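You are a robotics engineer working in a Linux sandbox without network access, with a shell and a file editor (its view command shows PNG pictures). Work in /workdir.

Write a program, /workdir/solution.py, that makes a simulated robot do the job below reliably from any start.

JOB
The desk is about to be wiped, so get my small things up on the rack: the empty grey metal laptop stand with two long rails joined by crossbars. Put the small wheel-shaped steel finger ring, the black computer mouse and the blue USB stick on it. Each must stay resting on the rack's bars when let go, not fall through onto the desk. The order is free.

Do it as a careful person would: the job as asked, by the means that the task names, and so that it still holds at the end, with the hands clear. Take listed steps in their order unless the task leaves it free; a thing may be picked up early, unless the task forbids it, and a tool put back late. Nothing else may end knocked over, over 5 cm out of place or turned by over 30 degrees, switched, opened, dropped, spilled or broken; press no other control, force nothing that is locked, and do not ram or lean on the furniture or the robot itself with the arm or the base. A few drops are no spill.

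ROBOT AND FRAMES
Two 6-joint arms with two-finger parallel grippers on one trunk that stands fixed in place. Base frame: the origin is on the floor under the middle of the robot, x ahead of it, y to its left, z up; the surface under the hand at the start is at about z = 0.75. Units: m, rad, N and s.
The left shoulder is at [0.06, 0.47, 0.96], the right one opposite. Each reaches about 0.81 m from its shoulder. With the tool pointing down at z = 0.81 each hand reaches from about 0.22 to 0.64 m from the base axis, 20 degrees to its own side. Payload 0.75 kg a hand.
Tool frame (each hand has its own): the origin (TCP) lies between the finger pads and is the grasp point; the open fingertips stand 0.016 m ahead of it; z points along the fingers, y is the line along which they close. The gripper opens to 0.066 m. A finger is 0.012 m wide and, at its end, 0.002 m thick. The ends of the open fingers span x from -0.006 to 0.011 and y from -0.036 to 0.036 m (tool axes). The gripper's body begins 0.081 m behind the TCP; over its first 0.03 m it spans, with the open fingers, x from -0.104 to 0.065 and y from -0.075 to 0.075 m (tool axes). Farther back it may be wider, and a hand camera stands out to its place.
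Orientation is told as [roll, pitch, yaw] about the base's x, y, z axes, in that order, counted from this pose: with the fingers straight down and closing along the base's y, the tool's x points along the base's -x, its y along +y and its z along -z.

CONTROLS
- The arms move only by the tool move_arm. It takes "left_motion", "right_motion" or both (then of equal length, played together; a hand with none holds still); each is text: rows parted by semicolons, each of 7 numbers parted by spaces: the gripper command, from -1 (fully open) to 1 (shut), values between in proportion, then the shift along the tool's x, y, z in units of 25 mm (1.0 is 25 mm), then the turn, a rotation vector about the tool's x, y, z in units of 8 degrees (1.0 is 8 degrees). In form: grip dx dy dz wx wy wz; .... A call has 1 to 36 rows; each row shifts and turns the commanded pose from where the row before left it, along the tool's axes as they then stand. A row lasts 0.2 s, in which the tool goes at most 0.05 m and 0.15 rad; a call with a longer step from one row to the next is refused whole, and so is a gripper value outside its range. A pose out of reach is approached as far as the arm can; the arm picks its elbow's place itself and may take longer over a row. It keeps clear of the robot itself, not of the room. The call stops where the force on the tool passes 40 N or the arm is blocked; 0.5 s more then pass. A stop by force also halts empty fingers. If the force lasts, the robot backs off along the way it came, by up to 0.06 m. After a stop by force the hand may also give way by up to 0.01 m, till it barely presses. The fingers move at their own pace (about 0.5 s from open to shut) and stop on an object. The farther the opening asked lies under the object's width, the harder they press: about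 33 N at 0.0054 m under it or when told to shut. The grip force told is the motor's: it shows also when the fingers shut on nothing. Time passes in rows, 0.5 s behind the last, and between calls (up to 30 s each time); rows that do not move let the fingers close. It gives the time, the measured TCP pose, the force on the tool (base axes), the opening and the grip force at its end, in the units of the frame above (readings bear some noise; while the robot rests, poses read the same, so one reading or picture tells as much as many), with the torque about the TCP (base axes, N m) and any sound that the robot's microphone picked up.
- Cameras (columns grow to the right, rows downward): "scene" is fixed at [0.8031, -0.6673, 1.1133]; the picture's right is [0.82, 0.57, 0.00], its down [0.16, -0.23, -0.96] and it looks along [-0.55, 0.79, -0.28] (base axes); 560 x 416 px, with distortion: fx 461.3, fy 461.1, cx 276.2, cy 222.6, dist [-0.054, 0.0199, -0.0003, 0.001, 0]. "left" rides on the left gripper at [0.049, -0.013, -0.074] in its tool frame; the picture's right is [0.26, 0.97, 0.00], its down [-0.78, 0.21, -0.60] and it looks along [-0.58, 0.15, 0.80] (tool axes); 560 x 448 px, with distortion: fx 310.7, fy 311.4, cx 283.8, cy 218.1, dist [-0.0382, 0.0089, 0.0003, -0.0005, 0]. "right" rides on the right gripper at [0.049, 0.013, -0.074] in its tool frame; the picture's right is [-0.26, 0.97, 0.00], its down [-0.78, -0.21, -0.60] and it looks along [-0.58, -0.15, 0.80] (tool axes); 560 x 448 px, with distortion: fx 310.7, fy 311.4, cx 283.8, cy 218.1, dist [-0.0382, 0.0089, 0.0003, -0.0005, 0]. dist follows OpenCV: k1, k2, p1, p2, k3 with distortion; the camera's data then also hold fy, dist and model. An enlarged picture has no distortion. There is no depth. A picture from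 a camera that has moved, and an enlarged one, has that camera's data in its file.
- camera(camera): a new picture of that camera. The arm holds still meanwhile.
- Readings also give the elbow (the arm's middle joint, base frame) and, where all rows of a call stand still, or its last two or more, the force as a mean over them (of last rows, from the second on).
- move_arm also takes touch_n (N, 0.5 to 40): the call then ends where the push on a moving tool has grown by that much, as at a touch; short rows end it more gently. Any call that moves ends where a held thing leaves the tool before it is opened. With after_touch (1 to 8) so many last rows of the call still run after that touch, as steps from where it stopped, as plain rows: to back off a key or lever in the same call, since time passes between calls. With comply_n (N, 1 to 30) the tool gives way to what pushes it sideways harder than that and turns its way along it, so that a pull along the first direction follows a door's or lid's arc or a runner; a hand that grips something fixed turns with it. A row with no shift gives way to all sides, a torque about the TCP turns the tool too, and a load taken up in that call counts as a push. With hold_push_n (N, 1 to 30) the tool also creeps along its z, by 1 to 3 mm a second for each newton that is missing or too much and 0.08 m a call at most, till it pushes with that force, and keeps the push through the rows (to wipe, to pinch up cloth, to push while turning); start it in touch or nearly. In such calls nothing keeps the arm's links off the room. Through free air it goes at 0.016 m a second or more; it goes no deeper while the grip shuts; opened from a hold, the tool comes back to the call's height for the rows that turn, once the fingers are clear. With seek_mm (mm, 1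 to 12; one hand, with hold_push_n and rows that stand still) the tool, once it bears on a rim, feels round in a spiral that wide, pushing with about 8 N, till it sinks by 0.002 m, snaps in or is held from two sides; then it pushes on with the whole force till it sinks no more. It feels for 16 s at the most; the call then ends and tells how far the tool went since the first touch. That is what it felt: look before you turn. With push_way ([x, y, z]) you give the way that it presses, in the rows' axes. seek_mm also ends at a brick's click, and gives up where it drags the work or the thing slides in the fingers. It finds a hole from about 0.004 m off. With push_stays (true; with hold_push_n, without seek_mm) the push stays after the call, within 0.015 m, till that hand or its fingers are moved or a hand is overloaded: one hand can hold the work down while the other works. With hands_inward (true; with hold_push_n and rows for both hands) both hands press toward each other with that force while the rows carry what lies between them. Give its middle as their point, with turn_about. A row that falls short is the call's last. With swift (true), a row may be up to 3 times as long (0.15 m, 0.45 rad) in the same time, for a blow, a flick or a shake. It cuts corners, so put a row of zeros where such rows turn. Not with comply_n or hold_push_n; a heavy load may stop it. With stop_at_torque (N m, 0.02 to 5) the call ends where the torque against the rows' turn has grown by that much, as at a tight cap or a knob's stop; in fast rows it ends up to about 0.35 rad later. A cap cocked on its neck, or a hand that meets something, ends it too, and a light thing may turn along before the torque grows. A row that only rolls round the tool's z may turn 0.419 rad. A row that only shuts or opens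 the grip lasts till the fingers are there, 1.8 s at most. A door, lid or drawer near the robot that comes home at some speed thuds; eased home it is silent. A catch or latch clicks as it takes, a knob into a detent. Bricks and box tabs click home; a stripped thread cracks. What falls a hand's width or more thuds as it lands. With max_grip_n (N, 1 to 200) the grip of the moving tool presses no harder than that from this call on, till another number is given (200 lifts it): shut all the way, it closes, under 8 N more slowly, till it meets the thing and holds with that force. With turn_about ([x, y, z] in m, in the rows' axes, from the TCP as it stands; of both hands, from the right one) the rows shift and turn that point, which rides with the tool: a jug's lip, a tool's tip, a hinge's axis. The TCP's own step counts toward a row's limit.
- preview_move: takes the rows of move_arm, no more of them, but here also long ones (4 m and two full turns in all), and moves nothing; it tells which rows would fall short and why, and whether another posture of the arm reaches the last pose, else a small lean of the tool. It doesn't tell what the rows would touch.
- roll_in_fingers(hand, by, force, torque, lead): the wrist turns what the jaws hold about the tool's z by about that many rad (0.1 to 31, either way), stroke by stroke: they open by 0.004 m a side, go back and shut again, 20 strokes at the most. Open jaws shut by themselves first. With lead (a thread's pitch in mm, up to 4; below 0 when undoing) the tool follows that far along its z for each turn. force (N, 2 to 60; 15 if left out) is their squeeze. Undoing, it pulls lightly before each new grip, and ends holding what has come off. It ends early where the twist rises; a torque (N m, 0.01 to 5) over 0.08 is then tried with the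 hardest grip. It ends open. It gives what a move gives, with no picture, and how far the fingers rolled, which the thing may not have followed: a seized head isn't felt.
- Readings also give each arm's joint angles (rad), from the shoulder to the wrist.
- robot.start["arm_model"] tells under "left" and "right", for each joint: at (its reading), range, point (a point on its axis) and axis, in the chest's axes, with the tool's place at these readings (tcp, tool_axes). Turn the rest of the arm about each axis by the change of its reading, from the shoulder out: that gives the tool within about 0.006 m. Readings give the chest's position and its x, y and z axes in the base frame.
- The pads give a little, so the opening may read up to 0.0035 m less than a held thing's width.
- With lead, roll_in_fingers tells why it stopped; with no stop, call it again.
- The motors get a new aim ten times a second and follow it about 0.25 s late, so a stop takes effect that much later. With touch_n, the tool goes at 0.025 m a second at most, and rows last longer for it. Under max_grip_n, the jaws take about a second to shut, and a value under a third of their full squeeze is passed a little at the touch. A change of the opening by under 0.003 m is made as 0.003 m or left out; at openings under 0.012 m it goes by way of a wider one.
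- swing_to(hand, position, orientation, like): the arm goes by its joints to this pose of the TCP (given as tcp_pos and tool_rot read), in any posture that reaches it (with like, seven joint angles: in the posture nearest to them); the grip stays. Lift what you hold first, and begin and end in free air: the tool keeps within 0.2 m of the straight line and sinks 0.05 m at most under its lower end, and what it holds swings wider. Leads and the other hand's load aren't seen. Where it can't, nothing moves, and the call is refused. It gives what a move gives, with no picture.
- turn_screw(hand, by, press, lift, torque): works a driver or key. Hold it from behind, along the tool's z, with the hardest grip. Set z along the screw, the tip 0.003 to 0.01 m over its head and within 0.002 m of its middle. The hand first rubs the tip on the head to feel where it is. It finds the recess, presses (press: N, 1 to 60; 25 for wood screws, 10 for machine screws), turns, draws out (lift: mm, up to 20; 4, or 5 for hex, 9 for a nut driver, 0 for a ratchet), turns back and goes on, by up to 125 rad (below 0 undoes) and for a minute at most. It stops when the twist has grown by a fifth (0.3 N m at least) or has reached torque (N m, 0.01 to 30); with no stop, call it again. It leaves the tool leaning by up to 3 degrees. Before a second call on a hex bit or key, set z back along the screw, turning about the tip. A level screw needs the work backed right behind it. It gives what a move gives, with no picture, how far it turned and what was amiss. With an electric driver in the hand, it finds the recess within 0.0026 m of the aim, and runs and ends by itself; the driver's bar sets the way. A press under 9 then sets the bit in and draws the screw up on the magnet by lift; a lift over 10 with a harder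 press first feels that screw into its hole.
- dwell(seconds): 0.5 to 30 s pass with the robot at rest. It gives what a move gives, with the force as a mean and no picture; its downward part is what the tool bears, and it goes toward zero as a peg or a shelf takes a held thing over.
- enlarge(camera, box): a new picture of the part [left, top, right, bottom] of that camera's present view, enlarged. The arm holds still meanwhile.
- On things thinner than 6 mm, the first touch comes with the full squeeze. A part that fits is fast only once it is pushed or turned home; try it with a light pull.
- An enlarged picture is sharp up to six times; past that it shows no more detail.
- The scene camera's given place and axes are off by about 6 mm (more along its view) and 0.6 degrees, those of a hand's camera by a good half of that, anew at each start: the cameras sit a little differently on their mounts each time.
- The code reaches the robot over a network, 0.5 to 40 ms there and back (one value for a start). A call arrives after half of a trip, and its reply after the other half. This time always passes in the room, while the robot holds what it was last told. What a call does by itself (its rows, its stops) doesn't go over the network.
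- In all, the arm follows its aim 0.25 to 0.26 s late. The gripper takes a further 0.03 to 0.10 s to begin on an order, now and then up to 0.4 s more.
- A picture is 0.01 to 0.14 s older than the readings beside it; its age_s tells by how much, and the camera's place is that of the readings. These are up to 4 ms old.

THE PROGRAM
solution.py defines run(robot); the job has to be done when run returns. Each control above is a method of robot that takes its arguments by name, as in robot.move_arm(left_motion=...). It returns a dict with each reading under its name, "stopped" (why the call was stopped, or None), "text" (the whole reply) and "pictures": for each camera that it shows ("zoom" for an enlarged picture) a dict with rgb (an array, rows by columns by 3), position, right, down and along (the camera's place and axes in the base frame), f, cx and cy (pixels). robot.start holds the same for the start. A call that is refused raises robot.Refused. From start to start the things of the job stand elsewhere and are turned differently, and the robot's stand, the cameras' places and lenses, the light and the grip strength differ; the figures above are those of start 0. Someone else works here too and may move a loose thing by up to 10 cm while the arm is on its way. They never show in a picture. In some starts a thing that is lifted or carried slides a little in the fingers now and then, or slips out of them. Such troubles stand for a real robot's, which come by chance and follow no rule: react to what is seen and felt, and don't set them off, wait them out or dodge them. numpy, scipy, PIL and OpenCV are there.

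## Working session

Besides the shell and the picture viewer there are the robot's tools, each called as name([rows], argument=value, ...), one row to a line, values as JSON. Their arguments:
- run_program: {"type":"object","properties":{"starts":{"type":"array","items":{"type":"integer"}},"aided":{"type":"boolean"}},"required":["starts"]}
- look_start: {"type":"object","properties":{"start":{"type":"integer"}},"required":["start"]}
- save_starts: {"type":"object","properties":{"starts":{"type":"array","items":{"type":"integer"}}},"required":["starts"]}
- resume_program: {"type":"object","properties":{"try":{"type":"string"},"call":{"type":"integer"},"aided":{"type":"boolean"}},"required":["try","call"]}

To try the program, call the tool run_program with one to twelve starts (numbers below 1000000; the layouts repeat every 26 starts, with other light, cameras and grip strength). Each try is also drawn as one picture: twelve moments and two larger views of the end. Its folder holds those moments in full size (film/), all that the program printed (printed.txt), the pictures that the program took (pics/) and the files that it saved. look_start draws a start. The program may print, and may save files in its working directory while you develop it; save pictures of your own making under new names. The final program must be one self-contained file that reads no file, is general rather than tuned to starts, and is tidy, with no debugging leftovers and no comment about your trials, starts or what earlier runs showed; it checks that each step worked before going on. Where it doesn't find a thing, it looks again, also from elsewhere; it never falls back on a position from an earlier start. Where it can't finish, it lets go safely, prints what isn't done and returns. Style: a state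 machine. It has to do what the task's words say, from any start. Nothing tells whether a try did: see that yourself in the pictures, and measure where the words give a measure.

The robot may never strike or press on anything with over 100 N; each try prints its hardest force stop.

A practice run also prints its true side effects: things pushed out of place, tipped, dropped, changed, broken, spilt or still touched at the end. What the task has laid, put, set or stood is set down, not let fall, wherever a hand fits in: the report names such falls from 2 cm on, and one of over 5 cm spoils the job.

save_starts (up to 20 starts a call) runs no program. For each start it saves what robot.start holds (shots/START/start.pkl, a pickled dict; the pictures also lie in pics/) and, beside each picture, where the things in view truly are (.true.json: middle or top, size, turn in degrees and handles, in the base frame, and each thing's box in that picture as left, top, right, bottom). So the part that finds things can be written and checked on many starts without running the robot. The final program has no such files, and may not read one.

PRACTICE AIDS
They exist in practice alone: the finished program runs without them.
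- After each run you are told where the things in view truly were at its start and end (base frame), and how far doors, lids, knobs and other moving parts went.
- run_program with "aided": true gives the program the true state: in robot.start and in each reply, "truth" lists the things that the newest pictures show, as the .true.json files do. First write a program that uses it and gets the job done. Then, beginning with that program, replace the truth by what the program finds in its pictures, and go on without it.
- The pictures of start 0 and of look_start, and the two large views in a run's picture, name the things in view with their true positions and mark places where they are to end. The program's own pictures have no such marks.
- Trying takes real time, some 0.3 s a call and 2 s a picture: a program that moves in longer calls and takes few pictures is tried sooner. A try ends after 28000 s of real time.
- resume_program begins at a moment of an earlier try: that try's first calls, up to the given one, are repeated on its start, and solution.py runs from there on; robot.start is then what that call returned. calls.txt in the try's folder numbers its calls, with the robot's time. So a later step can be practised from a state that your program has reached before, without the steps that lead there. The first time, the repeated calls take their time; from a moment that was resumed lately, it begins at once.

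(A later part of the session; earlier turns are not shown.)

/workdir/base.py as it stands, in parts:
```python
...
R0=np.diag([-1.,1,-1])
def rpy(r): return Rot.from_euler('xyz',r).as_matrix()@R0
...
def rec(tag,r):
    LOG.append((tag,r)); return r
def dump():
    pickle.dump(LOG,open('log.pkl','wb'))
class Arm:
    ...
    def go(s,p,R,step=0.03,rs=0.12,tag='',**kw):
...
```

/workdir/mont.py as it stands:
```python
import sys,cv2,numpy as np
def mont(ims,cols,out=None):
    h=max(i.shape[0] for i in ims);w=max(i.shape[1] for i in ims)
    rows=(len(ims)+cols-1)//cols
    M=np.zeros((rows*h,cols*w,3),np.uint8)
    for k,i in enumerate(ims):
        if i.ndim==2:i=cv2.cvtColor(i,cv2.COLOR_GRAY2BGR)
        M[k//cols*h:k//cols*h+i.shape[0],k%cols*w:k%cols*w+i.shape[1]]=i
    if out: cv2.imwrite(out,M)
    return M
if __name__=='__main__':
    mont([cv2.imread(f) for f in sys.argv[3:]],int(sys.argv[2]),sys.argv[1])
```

run_program(starts=[19,3], aided=true)

```text
start 19: the program ran to its end; ended at 142 s after 122 calls; force stops 1, the hardest at 40 N; side effects: none; picture: runs/005_start19/film.png
truly, at the start (base frame, m): steel finger ring middle [0.381, 0.279, 0.754], turned -171.0 degrees; laptop stand middle [0.339, 0.064, 0.766], turned -86.0 degrees; computer mouse middle [0.532, 0.284, 0.772], turned 83.0 degrees; usb stick middle [0.273, -0.157, 0.754], turned 74.0 degrees; second mouse button middle [0.501, 0.302, 0.775], slid to -0.0 (shut 0.0, open 0.001); mouse wheel middle [0.501, 0.288, 0.775], turned to -0.0 degrees (shut 0.0, open 360.0); main mouse button middle [0.497, 0.274, 0.775], slid to -0.0 (shut 0.0, open 0.001); forward-arrow key middle [0.56, 0.353, 0.778], slid to -0.0 (shut 0.0, open 0.004); down-arrow key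 middle [0.56, 0.375, 0.778], slid to -0.0 (shut 0.0, open 0.004); back-arrow key middle [0.56, 0.394, 0.778], slid to -0.0 (shut 0.0, open 0.004); second control key middle [0.56, 0.413, 0.778], slid to -0.0 (shut 0.0, open 0.004); page-down key middle [0.579, 0.353, 0.78], slid to -0.0 (shut 0.0, open 0.004); up-arrow key middle [0.579, 0.375, 0.78], slid to -0.0 (shut 0.0, open 0.004); function key middle [0.56, 0.432, 0.778], slid to -0.0 (shut 0.0, open 0.004); second shift key middle [0.579, 0.401, 0.78], slid to -0.0 (shut 0.0, open 0.004); second alt key middle [0.56, 0.451, 0.778], slid to -0.0 (shut 0.0, open 0.004)
truly, at the end (base frame, m): steel finger ring middle [0.381, 0.279, 0.754], turned -171.0 degrees; laptop stand middle [0.339, 0.064, 0.766], turned -86.0 degrees; computer mouse middle [0.532, 0.284, 0.772], turned 83.0 degrees; usb stick middle [0.273, -0.157, 0.754], turned 74.0 degrees; grey felt coaster middle [0.48, -0.12, 0.752], turned -90.0 degrees; earbud case lid middle [0.548, 0.126, 0.774], turned to -0.0 degrees (shut 0.0, open 105.0); earbud case middle [0.548, 0.126, 0.761], turned -85.0 degrees; pink eraser middle [0.643, 0.081, 0.759], turned -80.0 degrees; wooden wrist rest middle [0.494, 0.5, 0.762], turned -90.0 degrees; hair dryer switch middle [0.707, 0.026, 0.802], slid to 0.0 (shut 0.0, open 0.014); second mouse button middle [0.501, 0.302, 0.775], slid to -0.0 (shut 0.0, open 0.001); mouse wheel middle [0.501, 0.288, 0.775], turned to -0.0 degrees (shut 0.0, open 360.0); hair dryer cord middle [0.698, 0.071, 0.774]; main mouse button middle [0.497, 0.274, 0.775], slid to -0.0 (shut 0.0, open 0.001); function key middle [0.56, 0.432, 0.778], slid to -0.0 (shut 0.0, open 0.004); second alt key middle [0.56, 0.451, 0.778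], slid to -0.0 (shut 0.0, open 0.004)
truly, parts that move: second mouse button slides from 0 (shut) to 1 (open) mm: -0 at the start, -0 to -0 on the way, -0 at the end; mouse wheel turns from 0 (shut) to 360 (open) degrees: -0 at the start, -0 to -0 on the way, -0 at the end; main mouse button slides from 0 (shut) to 1 (open) mm: -0 at the start, -0 to -0 on the way, -0 at the end; forward-arrow key slides from 0 (shut) to 4 (open) mm: -0 at the start, -0 to -0 on the way, -0 at the end; down-arrow key slides from 0 (shut) to 4 (open) mm: -0 at the start, -0 to -0 on the way, -0 at the end; back-arrow key slides from 0 (shut) to 4 (open) mm: -0 at the start, -0 to -0 on the way, -0 at the end; second control key slides from 0 (shut) to 4 (open) mm: -0 at the start, -0 to -0 on the way, -0 at the end; page-down key slides from 0 (shut) to 4 (open) mm: -0 at the start, -0 to -0 on the way, -0 at the end
mv right t 106.8 err [ 11.  -18.  -18.9] [  3.04 -15.47  14.96] stopped in row 7 (right hand): the force on the tool passed its limit at 40 N (the readings are from after the stop); the commanded pose is now the measured one [-25.0, -26.8, -2.9] []

start 3: the program ran to its end; ended at 146 s after 122 calls; force stops 0; side effects: none; picture: runs/005_start3/film.png
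truly, at the start (base frame, m): steel finger ring middle [0.36, 0.343, 0.754], turned -74.0 degrees; laptop stand middle [0.381, 0.03, 0.766], turned -90.0 degrees; computer mouse middle [0.631, 0.199, 0.772], turned -73.0 degrees; usb stick middle [0.334, -0.3, 0.754], turned -152.0 degrees; grey felt coaster middle [0.48, -0.17, 0.752], turned -90.0 degrees; earbud case lid middle [0.548, 0.076, 0.774], turned to -0.0 degrees (shut 0.0, open 105.0); forward-arrow key middle [0.56, 0.303, 0.778], slid to -0.0 (shut 0.0, open 0.004); down-arrow key middle [0.56, 0.325, 0.778], slid to -0.0 (shut 0.0, open 0.004); earbud case middle [0.548, 0.076, 0.761], turned -85.0 degrees; back-arrow key middle [0.56, 0.344, 0.778], slid to -0.0 (shut 0.0, open 0.004); page-down key middle [0.579, 0.303, 0.78], slid to -0.0 (shut 0.0, open 0.004); second control key middle [0.56, 0.363, 0.778], slid to -0.0 (shut 0.0, open 0.004); up-arrow key middle [0.579, 0.325, 0.78], slid to -0.0 (shut 0.0, open 0.004); function key middle [0.56, 0.382, 0.778], slid to -0.0 (shut 0.0, open 0.004); second shift key middle [0.579, 0.351, 0.78], slid to -0.0 (shut 0.0, open 0.004); page-up key middle [0.598, 0.303, 0.781], slid to -0.0 (shut 0.0, open 0.004)
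truly, at the end (base frame, m): steel finger ring middle [0.36, 0.343, 0.754], turned -74.0 degrees; laptop stand middle [0.381, 0.03, 0.766], turned -90.0 degrees; computer mouse middle [0.631, 0.199, 0.772], turned -73.0 degrees; usb stick middle [0.334, -0.3, 0.754], turned -152.0 degrees; grey felt coaster middle [0.48, -0.17, 0.752], turned -90.0 degrees; earbud case lid middle [0.548, 0.076, 0.774], turned to -0.0 degrees (shut 0.0, open 105.0); earbud case middle [0.548, 0.076, 0.761], turned -85.0 degrees; pink eraser middle [0.643, 0.031, 0.759], turned -80.0 degrees; wooden wrist rest middle [0.494, 0.45, 0.762], turned -90.0 degrees; hair dryer switch middle [0.707, -0.024, 0.802], slid to 0.0 (shut 0.0, open 0.014); hair dryer cord middle [0.698, 0.021, 0.774]; second alt key middle [0.56, 0.401, 0.778], slid to -0.0 (shut 0.0, open 0.004); hair dryer middle [0.674, 0.047, 0.775], turned -116.0 degrees; function key middle [0.56, 0.382, 0.778], slid to -0.0 (shut 0.0, open 0.004); second control key middle [0.56, 0.363, 0.778], slid to -0.0 (shut 0.0, open 0.004); space bar middle [0.56, 0.47, 0.778], slid to -0.0 (shut 0.0, open 0.004)
truly, parts that move: earbud case lid turns from 0 (shut) to 105 (open) degrees: -0 at the start, -0 to -0 on the way, -0 at the end; forward-arrow key slides from 0 (shut) to 4 (open) mm: -0 at the start, -0 to -0 on the way, -0 at the end; down-arrow key slides from 0 (shut) to 4 (open) mm: -0 at the start, -0 to -0 on the way, -0 at the end; back-arrow key slides from 0 (shut) to 4 (open) mm: -0 at the start, -0 to -0 on the way, -0 at the end; page-down key slides from 0 (shut) to 4 (open) mm: -0 at the start, -0 to -0 on the way, -0 at the end; second control key slides from 0 (shut) to 4 (open) mm: -0 at the start,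 -0 to -0 on the way, -0 at the end; up-arrow key slides from 0 (shut) to 4 (open) mm: -0 at the start, -0 to -0 on the way, -0 at the end; function key slides from 0 (shut) to 4 (open) mm: -0 at the start, -0 to -0 on the way, -0 at the end
```

```bash
cd /workdir; ls runs/005_start19; cat > kin.py <<'E'
import numpy as np
from scipy.spatial.transform import Rotation as Rot
J=[0,1,3,4,5,6]
def rv(w): return Rot.from_rotvec(w).as_matrix()
class Kin:
    def __init__(s,start,side):
        m=start['arm_model'][side]
        s.at=np.array(m['at'])[J];s.lim=np.array(m['range'])[J]
        c=np.array(start['chest position'])
        s.pt=np.array(m['point'])[J]+c;s.ax=np.array(m['axis'])[J];s.ax/=np.linalg.norm(s.ax,axis=1)[:,None]
        s.p=np.array(m['tcp'])+c;s.R=Rot.from_matrix(np.array(m['tool_axes']).T).as_matrix()
    def fk(s,q,full=False):
        R=np.eye(3);t=np.zeros(3);A=[];P=[]
        for i in range(6):
            A.append(R@s.ax[i]);P.append(R@s.pt[i]+t)
            Ri=rv(s.ax[i]*(q[i]-s.at[i]))
            t=t+R@(s.pt[i]-Ri@s.pt[i]);R=R@Ri
        p=R@s.p+t
        if full: return p,R@s.R,np.array(A),np.array(P)
        return p,R@s.R
    def jac(s,q):
        p,R,A,P=s.fk(q,True)
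        return p,R,np.vstack([np.cross(A,p-P).T,A.T])
    def ik(s,p,R,q):
        q=np.array(q,float)
        for _ in range(50):
            p1,R1,Jm=s.jac(q)
            e=np.r_[p-p1,Rot.from_matrix(R@R1.T).as_rotvec()]
            if np.abs(e).max()<1e-6:break
            d=np.linalg.solve(Jm.T@Jm+1e-6*np.eye(6),Jm.T@e)
            q+=d*min(1,0.3/np.abs(d).max())
        return q
E
cat > an1.py <<'E'
import pickle,sys,numpy as np
from kin import *
from base import rpy
np.set_printoptions(precision=1,suppress=True,linewidth=200)
L=pickle.load(open(sys.argv[1]+'/log.pkl','rb'))
st=L[0][1]
for side in ('left','right'):
    K=Kin(st,side);qp=np.array(st[side+'_joint angles'])[J]
    for k,(tag,r) in enumerate(L):
        if tag=='mv' and L[k+1][0]=='cam_'+side:
            q=np.array(r[side+'_joint angles'])[J]
            p,R=K.fk(q)
            qm=K.ik(np.array(r[side+'_tcp_pos']),rpy(r[side+'_tool_rot']),q)
            qc=K.ik(*r['cmd'],q)
            print(side[0],np.round(q*100).astype(int),'dq',np.round((q-qp)*100).astype(int),'e(mrad)',(qm-qc)*1000,(p-r[side+'_tcp_pos'])*1000,'STOP' if r['stopped'] else '')
            qp=q
E
python3 an1.py runs/005_start19 | sed -n '1,26p;37,48p'
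```

```text
calls.txt
film
film.png
log.pkl
pics
printed.txt
solution.py
l [ 64  92  27   5 218  23] dq [  22   97 -159    5   85  -18] e(mrad) [-49.8 -52.4  11.5  -4.4 -37.5 104.5] [0.1 0.1 0.6] 
l [ 75  73  82  20 173  84] dq [ 11 -20  55  15 -46  61] e(mrad) [ -32.4 -293.3  603.1  -43.4 -348.4   22.5] [ 0.7  0.2 -0. ] 
l [ 79  83  74   5 177  12] dq [  4  10  -8 -15   4 -72] e(mrad) [ -36.2 -318.9  597.5  -25.3 -347.9   91.1] [-0.3 -0.1 -0.8] 
l [ 26 -13 195  -8 121  78] dq [-52 -95 120 -13 -56  66] e(mrad) [ -61.4 -257.3  383.1  -11.7 -177.2   80.1] [ 0.3 -0.2 -0. ] 
l [ 44  67 115   2 142  70] dq [ 17  80 -80  10  21  -8] e(mrad) [ -72.4 -625.2 1200.3  -11.9 -654.6   56.3] [ 0.1 -0.  -0.2] 
l [ 88  28 174 -14 142  -9] dq [ 44 -39  59 -16   0 -79] e(mrad) [  13.8 -126.7  286.6   -3.8 -180.8  194.5] [-0.2  0.1 -0.4] 
l [ 56 -14 222 -24  91  71] dq [-32 -43  49 -10 -51  80] e(mrad) [   9.7 -179.2  290.2  -76.2 -130.   205.9] [-0.5  0.1 -0.4] 
l [ 42  18 198 -27  75 127] dq [-14  32 -25  -3 -16  56] e(mrad) [ -46.9 -203.4  352.3  -88.  -193.   178.6] [ 0.   0.2 -0.6] 
l [ 19  42 140   8 146 -34] dq [ -24   25  -57   36   71 -162] e(mrad) [ -97.2 -364.2  636.4   10.8 -357.9   19.1] [0.1 0.2 0.2] 
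l [ 52  84  84  22 175  82] dq [ 34  42 -57  14  29 116] e(mrad) [ -68.6 -326.4  603.1   -9.2 -361.8    0.2] [ 0.3  0.2 -0.2] 
l [ 19  14 192  22 118  30] dq [-34 -70 108   0 -57 -52] e(mrad) [ -82.8 -214.5  382.6   17.4 -224.7    7.9] [-0.1  0.   0. ] 
l [ 23  14 176  -3 103 -33] dq [  4   0 -15 -25 -15 -63] e(mrad) [ -89.7 -263.5  439.3  -14.  -224.    75.5] [-0.3  0.2 -0.1] 
l [ 49   5 220   8 104  14] dq [26 -8 43 11  1 48] e(mrad) [ -22.3 -148.6  295.9    4.2 -215.9   99.9] [ 0.1 -0.2  0.3] 
l [ 82  65 114  14 137  61] dq [  34   60 -106    7   33   46] e(mrad) [ -28.4 -301.9  582.   -46.9 -356.1   56.3] [-0.  -0.2  0.2] 
l [ 32  45 145  26 136 106] dq [-51 -20  31  11  -1  46] e(mrad) [ -72.4 -278.2  545.4    1.1 -328.4  -20.8] [-0.3  0.3 -0.8] 
l [ 76  36 134  -2 118  16] dq [ 44 -10 -11 -27 -18 -90] e(mrad) [  -7.  -253.9  513.4  -82.5 -280.6  142. ] [-0.1 -0.1 -0.3] 
l [ 37  49 145   3 131   7] dq [-39  13  12   4  13  -9] e(mrad) [ -71.8 -301.1  524.8    2.5 -313.9   64. ] [0.2 0.3 0. ] 
l [ 31   8 181   1 118  -1] dq [ -6 -41  36  -2 -13  -8] e(mrad) [ -66.5 -237.9  395.3   -8.7 -207.5   76.8] [-0.1 -0.1 -0.2] 
l [ 80  65 116   8 168  36] dq [ 49  57 -65   7  50  37] e(mrad) [ -30.9 -300.6  578.8  -15.  -354.    87.3] [-0.  -0.1 -0.1] 
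l [ 31  35 149   5 133 123] dq [-50 -30  33  -3 -35  87] e(mrad) [ -78.  -279.7  524.4    0.3 -291.9   38.6] [ 0.   0.1 -0.1] 
l [ 82  61 126 -17 123  90] dq [ 51  26 -24 -22 -10 -34] e(mrad) [ -27.3 -235.4  450.   -57.5 -256.2  175.1] [-0.3 -0.3 -0.3] 
l [ 73  84  44  18 205  58] dq [ -9  23 -82  35  82 -32] e(mrad) [-30.  -37.2  -6.4  10.7 -51.2 139.5] [ 0.1  0.4 -0.6] 
l [ 75  61 120 -15 132  17] dq [  2 -23  76 -33 -73 -41] e(mrad) [ -29.4 -254.3  543.9  -46.2 -296.7  161.2] [-0.4 -0.3 -0.5] 
l [ 43  52 131   0 166  -1] dq [-32  -9  12  15  34 -18] e(mrad) [ -60.  -309.5  615.8   10.5 -359.1   86.1] [ 0.   0.  -0.1] 
l [ 28  47 143   2 117  58] dq [-15  -5  11   2 -49  59] e(mrad) [ -83.6 -287.1  565.    -4.2 -321.9   43.2] [-0.2  0.4 -0.2] 
l [ 90   4 176 -12 136  44] dq [ 63 -43  34 -13  19 -14] e(mrad) [  41.1 -156.3  298.8  -49.4 -162.2  215.6] [ 0.2 -0.1  0.1] 
r [102  76  96 -27 136  89] dq [ -8   8  46 -27 -61 -21] e(mrad) [ -1.7 -23.   21.8   5.1  -6.6  -5.7] [ 0.3 -0.1 -0.2] 
r [ 87  32 161   1  95 -22] dq [ -15  -44   65   28  -42 -110] e(mrad) [ 1.3 21.3 -1.3  3.1 -1.9  3.3] [-0.1 -0.2 -0.2] 
r [ 48  56 135  11 125 -79] dq [-39  24 -26  10  30 -57] e(mrad) [ 1.  -9.6  9.8 16.7 -4.9 -3.6] [0.3 0.1 0.6] 
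r [ 87  31 167   4  94 -22] dq [ 39 -24  32  -7 -31  56] e(mrad) [ -5.8  23.5  -6.1  14.7   6.  -13.2] [ 0.3 -0.2 -0. ] 
r [ 86  73 103 -22 129 120] dq [ -1  42 -64 -26  35 142] e(mrad) [  2.  -14.7  11.4   9.3  -3.2 -11.4] [0.4 0.1 0.6] 
r [ 82 114  26   1 189  41] dq [ -4  41 -77  23  59 -79] e(mrad) [ -14.9  -55.8   10.9  -26.2 -200.8  497.2] [ 0.6 -0.4 -0.2] 
r [ 78  98  61  15 166  94] dq [ -4 -16  34  14 -23  53] e(mrad) [  29.1 -303.3  600.4 -226.2 -447.  -384.4] [ 0.1 -0.   0.1] STOP
r [103  51 156 -44  75  19] dq [ 25 -48  96 -59 -91 -75] e(mrad) [  17.  -166.8  530.6 -272.3 -538.3  -12.4] [-0.  -0.3  0.2] 
r [ 93  50 134 -16 121  31] dq [-10   0 -22  28  46  12] e(mrad) [  33.1 -291.9  649.6 -200.9 -570.1 -195.9] [-0.5  0.1 -0. ] 
r [ 71  62  90  -3 147  82] dq [-22  12 -44  12  26  51] e(mrad) [  35.8 -318.1  600.9 -126.9 -520.9 -281.3] [-0.1  0.1  0.3] 
r [ 68  56 131 -17 118 -70] dq [  -3   -6   41  -14  -29 -153] e(mrad) [  -3.2  -82.9  265.1 -141.4 -412.9 -191.2] [ 0.  -0.3  0.7] 
r [ 58  16 229 -72  15 123] dq [ -11  -40   98  -54 -103  194] e(mrad) [-219.9  142.7  146.  -438.  -571.4   14.8] [ 0.4 -0.3  0. ] 
```

```bash
cd /workdir; cat > ba.py <<'E'
import pickle,sys,numpy as np,cv2,os
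from kin import *
from base import rpy
from scipy.optimize import least_squares
from scipy.sparse import lil_matrix,coo_matrix
import scipy.sparse.linalg as spl, scipy.sparse as sp
def camR(p): 
    return Rot.from_matrix(np.array([p['right'],p['down'],p['along']]).T).as_matrix()
def Kmat(p): return np.array([[p['f'],0,p['cx']],[0,p.get('fy',p['f']),p['cy']],[0,0,1]])
def norm(p,uv):
    return cv2.undistortPoints(np.array(uv,float).reshape(-1,1,2),Kmat(p),np.array(p.get('dist',np.zeros(5)))).reshape(-1,2)
def run(d):
    L=pickle.load(open(d+'/log.pkl','rb'))
    V=[]
    for tag,r in L:
        if tag.startswith('cam_'):
            side=tag[4:];V.append(dict(side=side,pic=r['pictures'][side],r=r if side+'_joint angles' in r else last))
        elif 'left_joint angles' in r: last=r
    sift=cv2.SIFT_create(2500,contrastThreshold=0.015)
    masks={}
    for side in ('left','right'):
        G=np.array([cv2.GaussianBlur(cv2.cvtColor(v['pic']['rgb'],cv2.COLOR_RGB2GRAY),(0,0),1.5) for v in V if v['side']==side]).astype(float)
        if len(G)==0: continue
        m=(np.abs(np.diff(G,axis=2,prepend=G[:,:,:1])).mean(0)>0.45).astype(np.uint8)
        m=cv2.morphologyEx(m,cv2.MORPH_OPEN,np.ones((9,9)));masks[side]=cv2.erode(m,np.ones((9,9)))
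        cv2.imwrite(f'v/mask_{side}.png',masks[side]*255)
    for v in V:
        g=cv2.cvtColor(v['pic']['rgb'],cv2.COLOR_RGB2GRAY)
        g=(255*(g/255.)**0.6).astype(np.uint8)
        kp,de=sift.detectAndCompute(g,masks[v['side']])
        v['x']=norm(v['pic'],[k.pt for k in kp]);v['de']=np.sqrt(de/de.sum(1,keepdims=True));v['R']=camR(v['pic']);v['p']=np.array(v['pic']['position'])
    par={}
    def find(a):
        while par.setdefault(a,a)!=a: par[a]=par[par[a]];a=par[a]
        return a
    for i,a in enumerate(V):
        for j in range(i):
            b=V[j]
            S=a['de']@b['de'].T;o=np.argsort(-S,1)[:,:2];n=np.arange(len(S))
            d1=np.sqrt(np.maximum(2-2*S[n,o[:,0]],0));d2=np.sqrt(2-2*S[n,o[:,1]])
            ok=(d1<0.75*d2)&(S.argmax(0)[o[:,0]]==n)
            ia=n[ok];ib=o[ok,0]
            if len(ia)<15: continue
            E,m=cv2.findEssentialMat(a['x'][ia],b['x'][ib],np.eye(3),cv2.RANSAC,0.999,1.0/310)
            if m is None or m.sum()<15: continue
            for x,y in zip(ia[m[:,0]>0],ib[m[:,0]>0]): par[find((i,x))]=find((j,y))
    tr={}
    for k in list(par): tr.setdefault(find(k),[]).append(k)
    X=[];O=[]
    for t in tr.values():
        if len(t)<3 or len({a for a,b in t})<len(t): continue
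        A=np.zeros((3,3));B=np.zeros(3)
        for i,k in t:
            dd=V[i]['R']@np.r_[V[i]['x'][k],1];dd/=np.linalg.norm(dd);M=np.eye(3)-np.outer(dd,dd);A+=M;B+=M@V[i]['p']
        if np.linalg.eigvalsh(A)[0]<0.02: continue
        x=np.linalg.solve(A,B)
        if not(0.68<x[2]<0.95) or np.linalg.norm(x[:2])>1.1: continue
        for i,k in t: O.append((i,len(X),*V[i]['x'][k]))
        X.append(x)
    X=np.array(X);O=np.array(O);ci=O[:,0].astype(int);pi=O[:,1].astype(int);ob=O[:,2:]
    Rs=np.array([v['R'] for v in V]);Ps=np.array([v['p'] for v in V]);R0=Rs.copy();P0=Ps.copy()
    nc=len(V);npt=len(X)
    for it in range(40):
        c=np.einsum('nji,nj->ni',Rs[ci],X[pi]-Ps[ci]);c[:,2]=np.maximum(c[:,2],0.03)
        r=(c[:,:2]/c[:,2:]-ob)*310
        s=max(0.5,10*0.75**it);w=1/np.sqrt(1+(r**2).sum(1)/s**2)
        Jc=np.zeros((len(c),2,3));Jc[:,0,0]=Jc[:,1,1]=1/c[:,2];Jc[:,:,2]=-c[:,:2]/c[:,2:]**2;Jc*=310*w[:,None,None]
        JX=np.einsum('nab,ncb->nac',Jc,Rs[ci]);dd=X[pi]-Ps[ci]
        JW=np.cross(JX,dd[:,None,:])
        rows=np.repeat(np.arange(2*len(c)),9)
        cols=np.concatenate([6*ci[:,None]+np.arange(6),6*nc+3*pi[:,None]+np.arange(3)],1);cols=np.repeat(cols[:,None],2,1).ravel()
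        Jm=coo_matrix((np.concatenate([-JX,JW,JX],2).ravel(),(rows,cols)),shape=(2*len(c),6*nc+3*npt)).tocsr()
        pw=np.r_[np.tile([1/0.02]*3+[1/0.2]*3,nc),np.zeros(3*npt)]**2*0.25
        pr=np.r_[np.concatenate([Ps-P0,Rot.from_matrix(Rs@R0.transpose(0,2,1)).as_rotvec()],1).ravel(),np.zeros(3*npt)]
        H=Jm.T@Jm+sp.diags(pw+np.r_[np.zeros(6*nc),np.ones(3*npt)*100]);g=Jm.T@(r*w[:,None]).ravel()+pw*pr
        dx=-spl.spsolve(H.tocsc(),g)
        dc=dx[:6*nc].reshape(-1,6);Ps=Ps+dc[:,:3];Rs=Rot.from_rotvec(dc[:,3:]).as_matrix()@Rs;X=X+dx[6*nc:].reshape(-1,3)
    e=np.linalg.norm(r,axis=1)
    print(npt,'pts',len(O),'obs median',np.median(e),'per cam',np.bincount(ci[e<1.5],minlength=nc))
    good=np.bincount(pi,e<1.0)/np.bincount(pi)>0.8
    for v,R,P,n in zip(V,Rs,Ps,np.bincount(ci[e<1.5],minlength=nc)): v['Rt']=R;v['pt']=P;v['n']=n;v.pop('de')
    pickle.dump((L[0][1],V,X[good],np.bincount(pi)[good]),open(d+'/ba.pkl','wb'))
if __name__=='__main__':
    for d in sys.argv[1:]: run(d)
E
time python3 ba.py runs/005_start19 runs/005_start3; python3 mont.py v/a.png 4 $(ls runs/005_start19/pics/*left.png | sed -n '2,9p') v/mask_left.png v/mask_right.png
```

```text
1783 pts 9482 obs median 0.28028312181685977 per cam [208 213 168  88 131  88  55  84  97 154  96 131  60 211 134 225 143 150
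 130  86 180 219 225 172 111 195 113 196 174 171 142 145 119  63  60 186
 118 192 134 166 113 146 117  92 217 121 182   0  35 198 177 191  77 142
 139 224 180 161 150 135]
1741 pts 9270 obs median 0.30115964976764836 per cam [196 216 198  55  88  75  59  78  93 109  66  97  26 207  95 204  91 110
 152  86 175 250 185 110  94 159  93 141 189 104 106 109  76  43  90 194
 240 139  81 112 192 179 122 186 201 118 180  18  11 184 173 158 251 104
 164 191 152 203  59 252]
real	7m33.717s
user	9m27.577s
sys	0m8.021s
```

View /workdir/v/a.png

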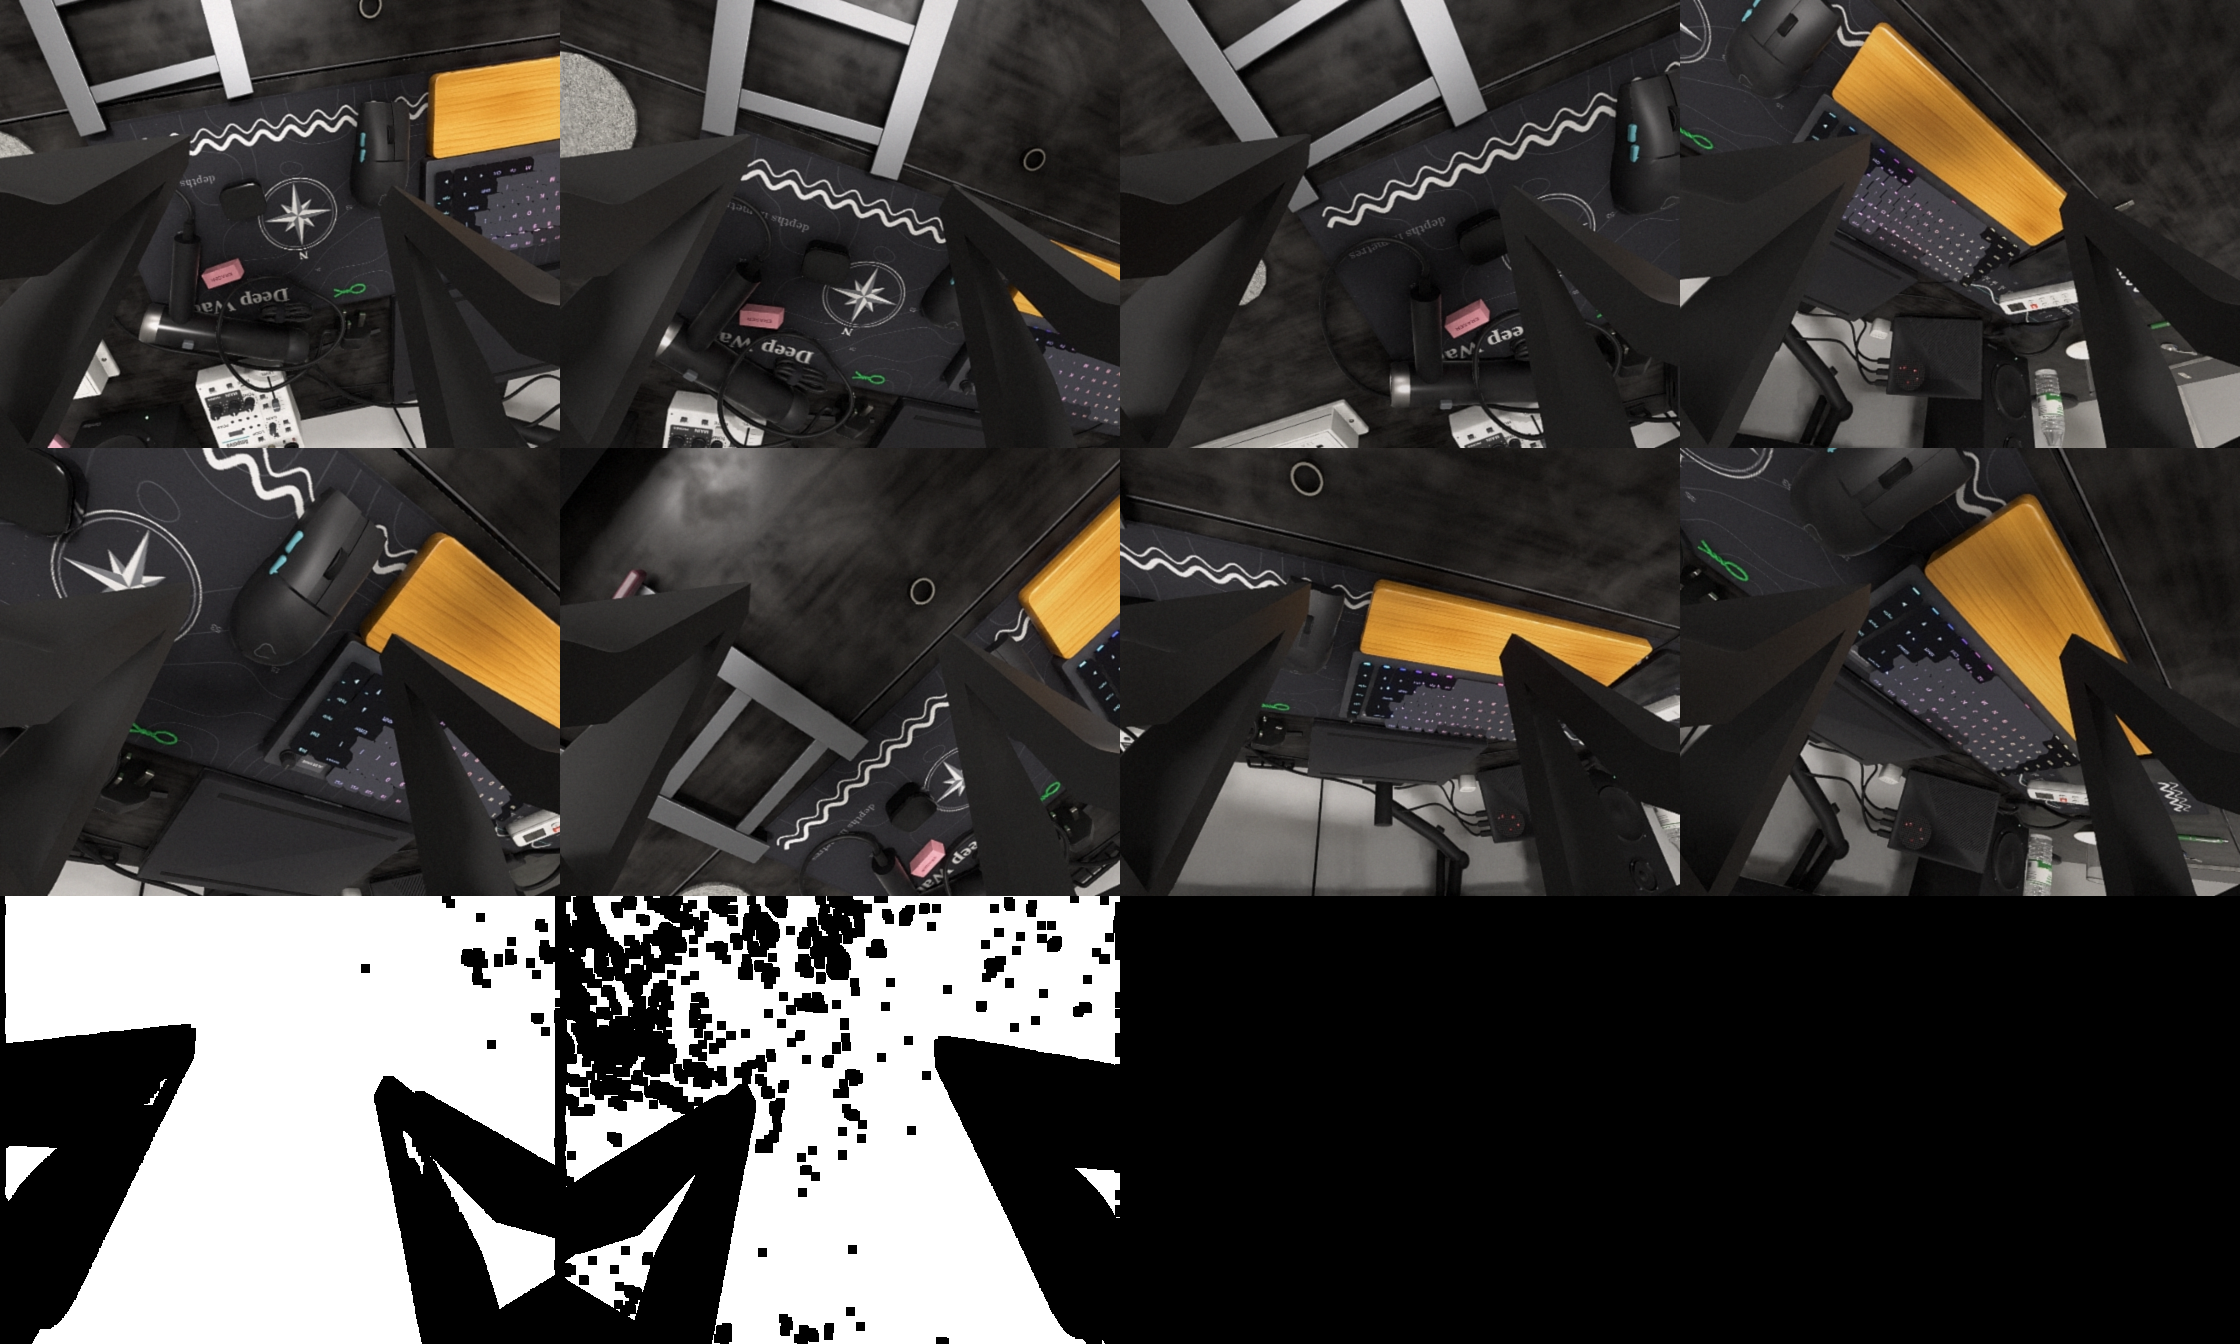

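```bash
cd /workdir; cat > an2.py <<'E'
import pickle,sys,numpy as np
from kin import *
from base import rpy
from scipy.optimize import least_squares
np.set_printoptions(precision=2,suppress=True,linewidth=200)
st,V,X,cnt=pickle.load(open(sys.argv[1]+'/ba.pkl','rb'))
# mat plane
rng=np.random.default_rng(0);best=None
for _ in range(3000):
    a=X[rng.choice(len(X),3,False)];n=np.cross(a[1]-a[0],a[2]-a[0]);n/=np.linalg.norm(n);n*=np.sign(n[2])
    if n[2]<0.98: continue
    k=np.abs((X-a[0])@n)<0.0007
    if best is None or k.sum()>best.sum(): best=k
c=X[best].mean(0);n=np.linalg.svd(X[best]-c)[2][2];n*=np.sign(n[2]);print('plane',best.sum(),c,np.degrees(n[:2]))
Ra=rv(np.cross(n,[0,0,1]))
for v in V: v['Rt']=Ra@v['Rt'];v['pt']=Ra@(v['pt']-c)+[c[0],c[1],0.753]
V=[v for v in V if v['n']>50]
K={s:Kin(st,s) for s in('left','right')}
for v in V:
    s=v['side'];r=v['r'];q=K[s].ik(np.array(r[s+'_tcp_pos']),rpy(r[s+'_tool_rot']),np.array(r[s+'_joint angles'])[J]);v['q']=q
    p,R,A,P=K[s].fk(q,True);v['mR']=R.T@v['R'];v['mp']=R.T@(v['p']-p)
    # gravity torque proxies
    ms=[(P[1]+P[2])/2,(P[2]+P[4])/2,P[4]+(p-P[4])*0.5];mm=[0.8,0.9,0.9]
    tau=np.zeros(6)
    for j in range(6):
        for k,(x,m) in enumerate(zip(ms,mm)):
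            if j<=[1,2,5][k]: tau[j]+=A[j]@np.cross(x-P[j],[0,0,-9.8*m])
    v['tau']=tau
for s in K:
    print(s,'mount',np.mean([v['mp'] for v in V if v['side']==s],0)*1000,np.std([v['mp'] for v in V if v['side']==s],0)*1000)
    pr=None
    for v in V:
        if v['side']==s: v['dir']=np.sign(v['q']-pr) if pr is not None else np.zeros(6);pr=v['q']
for v in V[::4]: print(v['side'][0],v['q'],(v['pt']-v['p'])*1000,np.degrees(Rot.from_matrix(v['Rt']@v['R'].T).as_rotvec()),v['tau'][[1,2,4]])
def res(x,use):
    out=[]
    G=rv([0,0,x[2]])
    for v in V:
        y=x[4:].reshape(2,-1)[int(v['side']=='right')]
        dq=y[:6]+use[0]*y[12:18]*v['tau']+use[1]*y[18:24]*v['dir']+use[2]*y[24:30]*(v['q']-K[v['side']].at)+use[3]*y[30:36]*np.tanh(v['tau']/0.05)
        p,R=K[v['side']].fk(v['q']+dq)
        pc=p+R@(v['mp']+y[6:9]);Rc=R@rv(y[9:12])@v['mR']
        pt=G@((v['pt']-[0.4,0,0.753])*(1+x[3]))+[0.4+x[0],x[1],0.753]
        out.append(np.r_[(pc-pt)*1000,np.degrees(Rot.from_matrix(Rc@(G@v['Rt']).T).as_rotvec())*4])
    pri=np.r_[[0.02]*4,np.tile([0.05]*6+[0.003]*3+[0.006]*3+[0.03]*24,2)]
    return np.r_[np.ravel(out),x/pri*0.5]
for use in ([0,0,0,0],[1,0,0,0],[1,1,1,1]):
    o=least_squares(res,np.zeros(76),args=(use,),loss='soft_l1');r=o.fun[:6*len(V)].reshape(-1,6)
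    print(use,'rms',r.std(0)/[1,1,1,4,4,4],'G',o.x[:4]*1000)
    for y in o.x[4:].reshape(2,-1):
        print('  off',np.degrees(y[:6]),'mount',y[6:9]*1000,np.degrees(y[9:12]))
        for k,nm in enumerate(['sag','bl','scale','tanh']):
            if use[k]: print('    ',nm,np.degrees(y[12+6*k:18+6*k]))
E
python3 an2.py runs/005_start19; python3 an2.py runs/005_start3 | grep -v '^[lr] '
```

```text
plane 301 [0.54 0.07 0.75] [ 0.27 -0.09]
left mount [ 48.38 -12.65 -74.41] [0.23 0.27 0.18]
right mount [ 48.27  12.87 -73.17] [0.18 0.26 0.15]
l [0.64 0.92 0.28 0.05 2.18 0.23] [-3.81 -3.55 -2.67] [ 2.14 -1.85  1.83] [ 9.41  3.49 -0.21]
l [0.44 0.67 1.15 0.02 1.42 0.7 ] [-0.7  -0.93 -3.1 ] [ 2.26 -1.58  0.55] [ 8.78  3.76 -0.09]
l [ 0.19  0.42  1.4   0.08  1.46 -0.34] [-1.3   0.14 -1.13] [ 2.77 -1.05  0.63] [ 7.54  3.72 -0.12]
l [0.49 0.06 2.2  0.08 1.04 0.15] [ 0.17  3.17 -1.49] [ 1.9  -1.27 -0.43] [ 4.6   2.96 -0.13]
l [0.37 0.49 1.45 0.03 1.31 0.07] [-1.25 -0.14 -1.7 ] [ 2.3  -1.37  0.18] [ 7.77  3.6  -0.1 ]
l [ 0.82  0.61  1.26 -0.17  1.23  0.9 ] [-0.91 -1.96 -3.61] [ 1.12 -1.96  0.43] [8.6  3.84 0.04]
l [0.28 0.47 1.43 0.02 1.17 0.58] [ 0.81 -1.16 -2.02] [ 2.22 -0.96  0.29] [7.89 3.83 0.06]
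l [0.72 0.71 1.05 0.19 1.48 0.84] [-1.93 -1.72 -4.54] [ 2.   -1.64  0.7 ] [ 9.01  3.81 -0.09]
l [ 0.6   0.52  1.42  0.14  1.04 -0.52] [-3.1   1.03 -1.99] [ 1.58 -1.27  0.32] [8.18 3.85 0.14]
r [ 1.02  0.76  0.96 -0.27  1.37  0.89] [-2.56  3.66  4.05] [0.36 1.25 1.4 ] [9.36 3.98 0.04]
r [ 0.86  0.73  1.04 -0.21  1.29  1.2 ] [-1.18  5.58  3.96] [0.51 0.84 1.55] [9.24 3.97 0.07]
r [ 0.93  0.5   1.34 -0.16  1.21  0.31] [-2.73  1.49  3.41] [0.91 1.24 1.49] [8.14 3.9  0.07]
r [ 0.63  0.45  1.31 -0.27  1.25 -0.54] [-3.09 -0.81  1.86] [1.01 1.71 1.33] [7.98 4.03 0.11]
r [ 0.51  0.55  1.02 -0.08  1.53 -0.7 ] [-2.57 -0.74  2.59] [1.74 1.41 1.78] [8.48 4.   0.03]
r [ 0.93  0.33  1.84 -0.43  0.58  0.38] [-2.74 -0.14  0.5 ] [0.01 0.57 0.75] [6.95 3.62 0.27]
[0, 0, 0, 0] rms [0.35 0.46 0.44 0.07 0.11 0.09] G [-0.75 -4.97 -2.34  0.53]
  off [ 0.96  0.29 -0.3  -2.43 -0.32  1.92] mount [ 1.35 -2.26  0.14] [-0.09 -0.   -0.01]
  off [-0.73 -0.1   0.01  1.55  0.47 -2.32] mount [ 3.5   3.96 -3.32] [-0.39 -0.51 -0.06]
[1, 0, 0, 0] rms [0.31 0.44 0.38 0.08 0.11 0.09] G [-0.76 -4.49 -1.58  0.13]
  off [ 0.92 -0.01 -0.47 -2.42 -0.3   1.92] mount [ 1.3  -2.28  0.71] [-0.09  0.02 -0.01]
     sag [-0.    0.02  0.07  0.29  0.04 -0.  ]
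  off [-0.7   0.39 -0.54  1.57  0.45 -2.33] mount [ 3.41  3.9  -3.77] [-0.38 -0.52 -0.06]
     sag [-0.   -0.04  0.12 -0.11  0.05 -0.02]
[1, 1, 1, 1] rms [0.3  0.4  0.36 0.08 0.1  0.07] G [-0.71 -4.18 -1.24 -0.76]
  off [ 0.91 -0.02 -0.26 -2.42 -0.34  1.92] mount [ 1.23 -2.34  0.94] [-0.1   0.02 -0.01]
     sag [-0.    0.03  0.05  0.22 -0.36  0.  ]
     bl [-0.02  0.   -0.03 -0.02 -0.02 -0.06]
     scale [ 0.02 -0.1  -0.07  0.09 -0.14 -0.  ]
     tanh [-0.   -0.01 -0.09  0.01  0.03  0.01]
  off [-0.74  1.09 -0.64  1.58  0.4  -2.3 ] mount [ 3.46  4.01 -4.5 ] [-0.38 -0.52 -0.06]
     sag [ 0.   -0.15  0.21 -0.02  0.2  -0.01]
     bl [-0.01 -0.01 -0.03 -0.01 -0.03 -0.07]
     scale [-0.15  0.32 -0.1   0.09  0.05  0.03]
     tanh [ 0.    0.39 -0.23 -0.01 -0.02 -0.28]
plane 275 [ 0.53 -0.    0.75] [ 1.28 -0.08]
left mount [ 49.09 -12.87 -74.7 ] [0.27 0.39 0.2 ]
right mount [ 49.17  13.2  -72.81] [0.33 0.51 0.58]
[0, 0, 0, 0] rms [0.63 0.69 2.21 0.37 0.39 0.08] G [  4.34  -8.5  -13.56  11.81]
  off [ 1.08  0.05  0.03 -1.24 -2.21  1.39] mount [ 1.74 -2.38 -6.44] [-0.13  0.06 -0.  ]
  off [-0.33  0.51 -0.91 -1.47  2.42  1.92] mount [ 5.71  3.   -2.41] [-0.1  -0.09  0.01]
[1, 0, 0, 0] rms [0.62 0.69 2.07 0.35 0.37 0.08] G [  4.44  -8.19 -13.24  11.77]
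  off [ 1.06 -0.2  -1.38 -1.25 -2.21  1.39] mount [ 1.58 -2.38 -6.13] [-0.14  0.07 -0.  ]
     sag [ 0.    0.02  0.39 -0.01 -0.3   0.01]
  off [-0.31  0.38  1.22 -1.49  2.49  1.92] mount [ 5.67  2.98 -2.48] [-0.12 -0.07  0.01]
     sag [ 0.    0.03 -0.58 -0.08 -0.37 -0.  ]
[1, 1, 1, 1] rms [0.55 0.62 1.71 0.22 0.25 0.09] G [  4.11  -8.76 -13.99  11.82]
  off [ 1.12 -0.99 -1.34 -1.21 -2.32  1.39] mount [ 1.51 -2.36 -5.6 ] [-0.19  0.09 -0.  ]
     sag [-0.    0.23  0.48  0.79 -2.34  0.  ]
     bl [-0.01 -0.   -0.04 -0.03  0.01 -0.02]
     scale [ 0.01 -1.11 -0.02  0.81 -1.22 -0.02]
     tanh [ 0.   -0.35 -0.47  0.02  0.03  0.09]
  off [-0.39  4.17  0.86 -1.51  2.71  1.92] mount [ 6.16  3.33 -3.19] [-0.17 -0.09  0.01]
     sag [ 0.   -0.6  -0.47  0.12  1.1  -0.  ]
     bl [-0.    0.02  0.04  0.01 -0.09 -0.01]
     scale [-0.15  2.83 -0.38  0.09  1.06 -0.03]
     tanh [-0.    1.3   0.31 -0.01 -0.07 -0.  ]
```

```bash
cd /workdir; (cat base.py kin.py) > solution.py; cat >> solution.py <<'E'
def run(robot):
    rec('start',robot.start)
    rng=np.random.default_rng(1)
    D=rpy([0,0,0])
    for side,sg in (('left',1),('right',-1)):
        A=Arm(robot,side)
        for P in ([0.33,0.28*sg,0.86],[0.42,0.08*sg,0.86],[0.55,0.25*sg,0.86]):
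            P=np.array(P)
            if side=='left' and P[0]==0.33:
                B=Arm(robot,'right');B.go([0.33,-0.33,1.0],D,tag='park')
            if side=='right' and P[0]==0.33: A=B
            A.go(P,D,tag='mv_'+side)
            for k in range(3):
                r=robot.dwell(seconds=[0.5,1,4][k]);r['cmd']=(A.p,A.R);rec('dw_'+side,r)
            for i in range(14):
                s=rng.choice([0.003,0.01,0.025])
                p=np.clip(A.p+rng.normal(size=3)*s,P-0.03,P+0.03)
                A.go(p,rv(rng.normal(size=3)*s*3)@(A.R if s<0.02 else D),tag='mv_'+side,step=rng.choice([0.005,0.02]))
            for dz in [0.004]*7+[-0.004]*7:
                A.go(A.p+[0,0,dz],A.R,tag='st_'+side)
        A.go([0.33,0.35*sg,1.0],D,tag='park')
    print(robot.preview_move(left_motion='-1 -20 0 0 0 0 0')['text'])
    dump()
E
```

```text
(no output)
```

run_program(starts=[14])

```text
start 14: the program ran to its end; ended at 202 s after 196 calls; force stops 0; side effects: none; picture: runs/006_start14/film.png
truly, at the start (base frame, m): steel finger ring middle [0.29, 0.161, 0.754], turned 121.0 degrees; laptop stand middle [0.381, -0.07, 0.766], turned -90.0 degrees; computer mouse middle [0.631, 0.099, 0.772], turned -73.0 degrees; usb stick middle [0.344, -0.209, 0.754], turned -70.0 degrees; grey felt coaster middle [0.48, -0.27, 0.752], turned -90.0 degrees; earbud case lid middle [0.548, -0.024, 0.774], turned to -0.0 degrees (shut 0.0, open 105.0); earbud case middle [0.548, -0.024, 0.761], turned -85.0 degrees; forward-arrow key middle [0.56, 0.203, 0.778], slid to -0.0 (shut 0.0, open 0.004); down-arrow key middle [0.56, 0.225, 0.778], slid to -0.0 (shut 0.0, open 0.004); back-arrow key middle [0.56, 0.244, 0.778], slid to -0.0 (shut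 0.0, open 0.004); page-down key middle [0.579, 0.203, 0.78], slid to -0.0 (shut 0.0, open 0.004); second control key middle [0.56, 0.263, 0.778], slid to -0.0 (shut 0.0, open 0.004); up-arrow key middle [0.579, 0.225, 0.78], slid to -0.0 (shut 0.0, open 0.004); function key middle [0.56, 0.282, 0.778], slid to -0.0 (shut 0.0, open 0.004); second shift key middle [0.579, 0.251, 0.78], slid to -0.0 (shut 0.0, open 0.004); page-up key middle [0.598, 0.203, 0.781], slid to -0.0 (shut 0.0, open 0.004)
truly, at the end (base frame, m): steel finger ring middle [0.29, 0.161, 0.754], turned 121.0 degrees; laptop stand middle [0.381, -0.07, 0.766], turned -90.0 degrees; computer mouse middle [0.631, 0.099, 0.772], turned -73.0 degrees; usb stick middle [0.344, -0.209, 0.754], turned -70.0 degrees; wooden wrist rest middle [0.494, 0.35, 0.762], turned -90.0 degrees; grey felt coaster middle [0.48, -0.27, 0.752], turned -90.0 degrees; space bar middle [0.56, 0.37, 0.778], slid to -0.0 (shut 0.0, open 0.004); second alt key middle [0.56, 0.301, 0.778], slid to -0.0 (shut 0.0, open 0.004); phone charging plug middle [0.414, 0.541, 0.753], turned -98.0 degrees; function key middle [0.56, 0.282, 0.778], slid to -0.0 (shut 0.0, open 0.004); second control key middle [0.56, 0.263, 0.778], slid to -0.0 (shut 0.0, open 0.004); n key middle [0.579, 0.354, 0.78], slid to -0.0 (shut 0.0, open 0.004); m key middle [0.579, 0.335, 0.78], slid to -0.0 (shut 0.0, open 0.004); alt key middle [0.56, 0.442, 0.778], slid to -0.0 (shut 0.0, open 0.004); b key middle [0.579, 0.373, 0.78], slid to -0.0 (shut 0.0, open 0.004); comma key middle [0.579, 0.316, 0.78], slid to -0.0 (shut 0.0, open 0.004)
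truly, parts that move: earbud case lid turns from 0 (shut) to 105 (open) degrees: -0 at the start, -0 to -0 on the way, -0 at the end; forward-arrow key slides from 0 (shut) to 4 (open) mm: -0 at the start, -0 to -0 on the way, -0 at the end; down-arrow key slides from 0 (shut) to 4 (open) mm: -0 at the start, -0 to -0 on the way, -0 at the end; back-arrow key slides from 0 (shut) to 4 (open) mm: -0 at the start, -0 to -0 on the way, -0 at the end; page-down key slides from 0 (shut) to 4 (open) mm: -0 at the start, -0 to -0 on the way, -0 at the end; second control key slides from 0 (shut) to 4 (open) mm: -0 at the start, -0 to -0 on the way, -0 at the end; up-arrow key slides from 0 (shut) to 4 (open) mm: -0 at the start, -0 to -0 on the way, -0 at the end; function key slides from 0 (shut) to 4 (open) mm: -0 at the start, -0 to -0 on the way, -0 at the end
left hand would fall short: row 1 (row 1: the arm is stretched; short by 0.226 m and 0.0 rad; no clear posture reaches the last pose from here)
```

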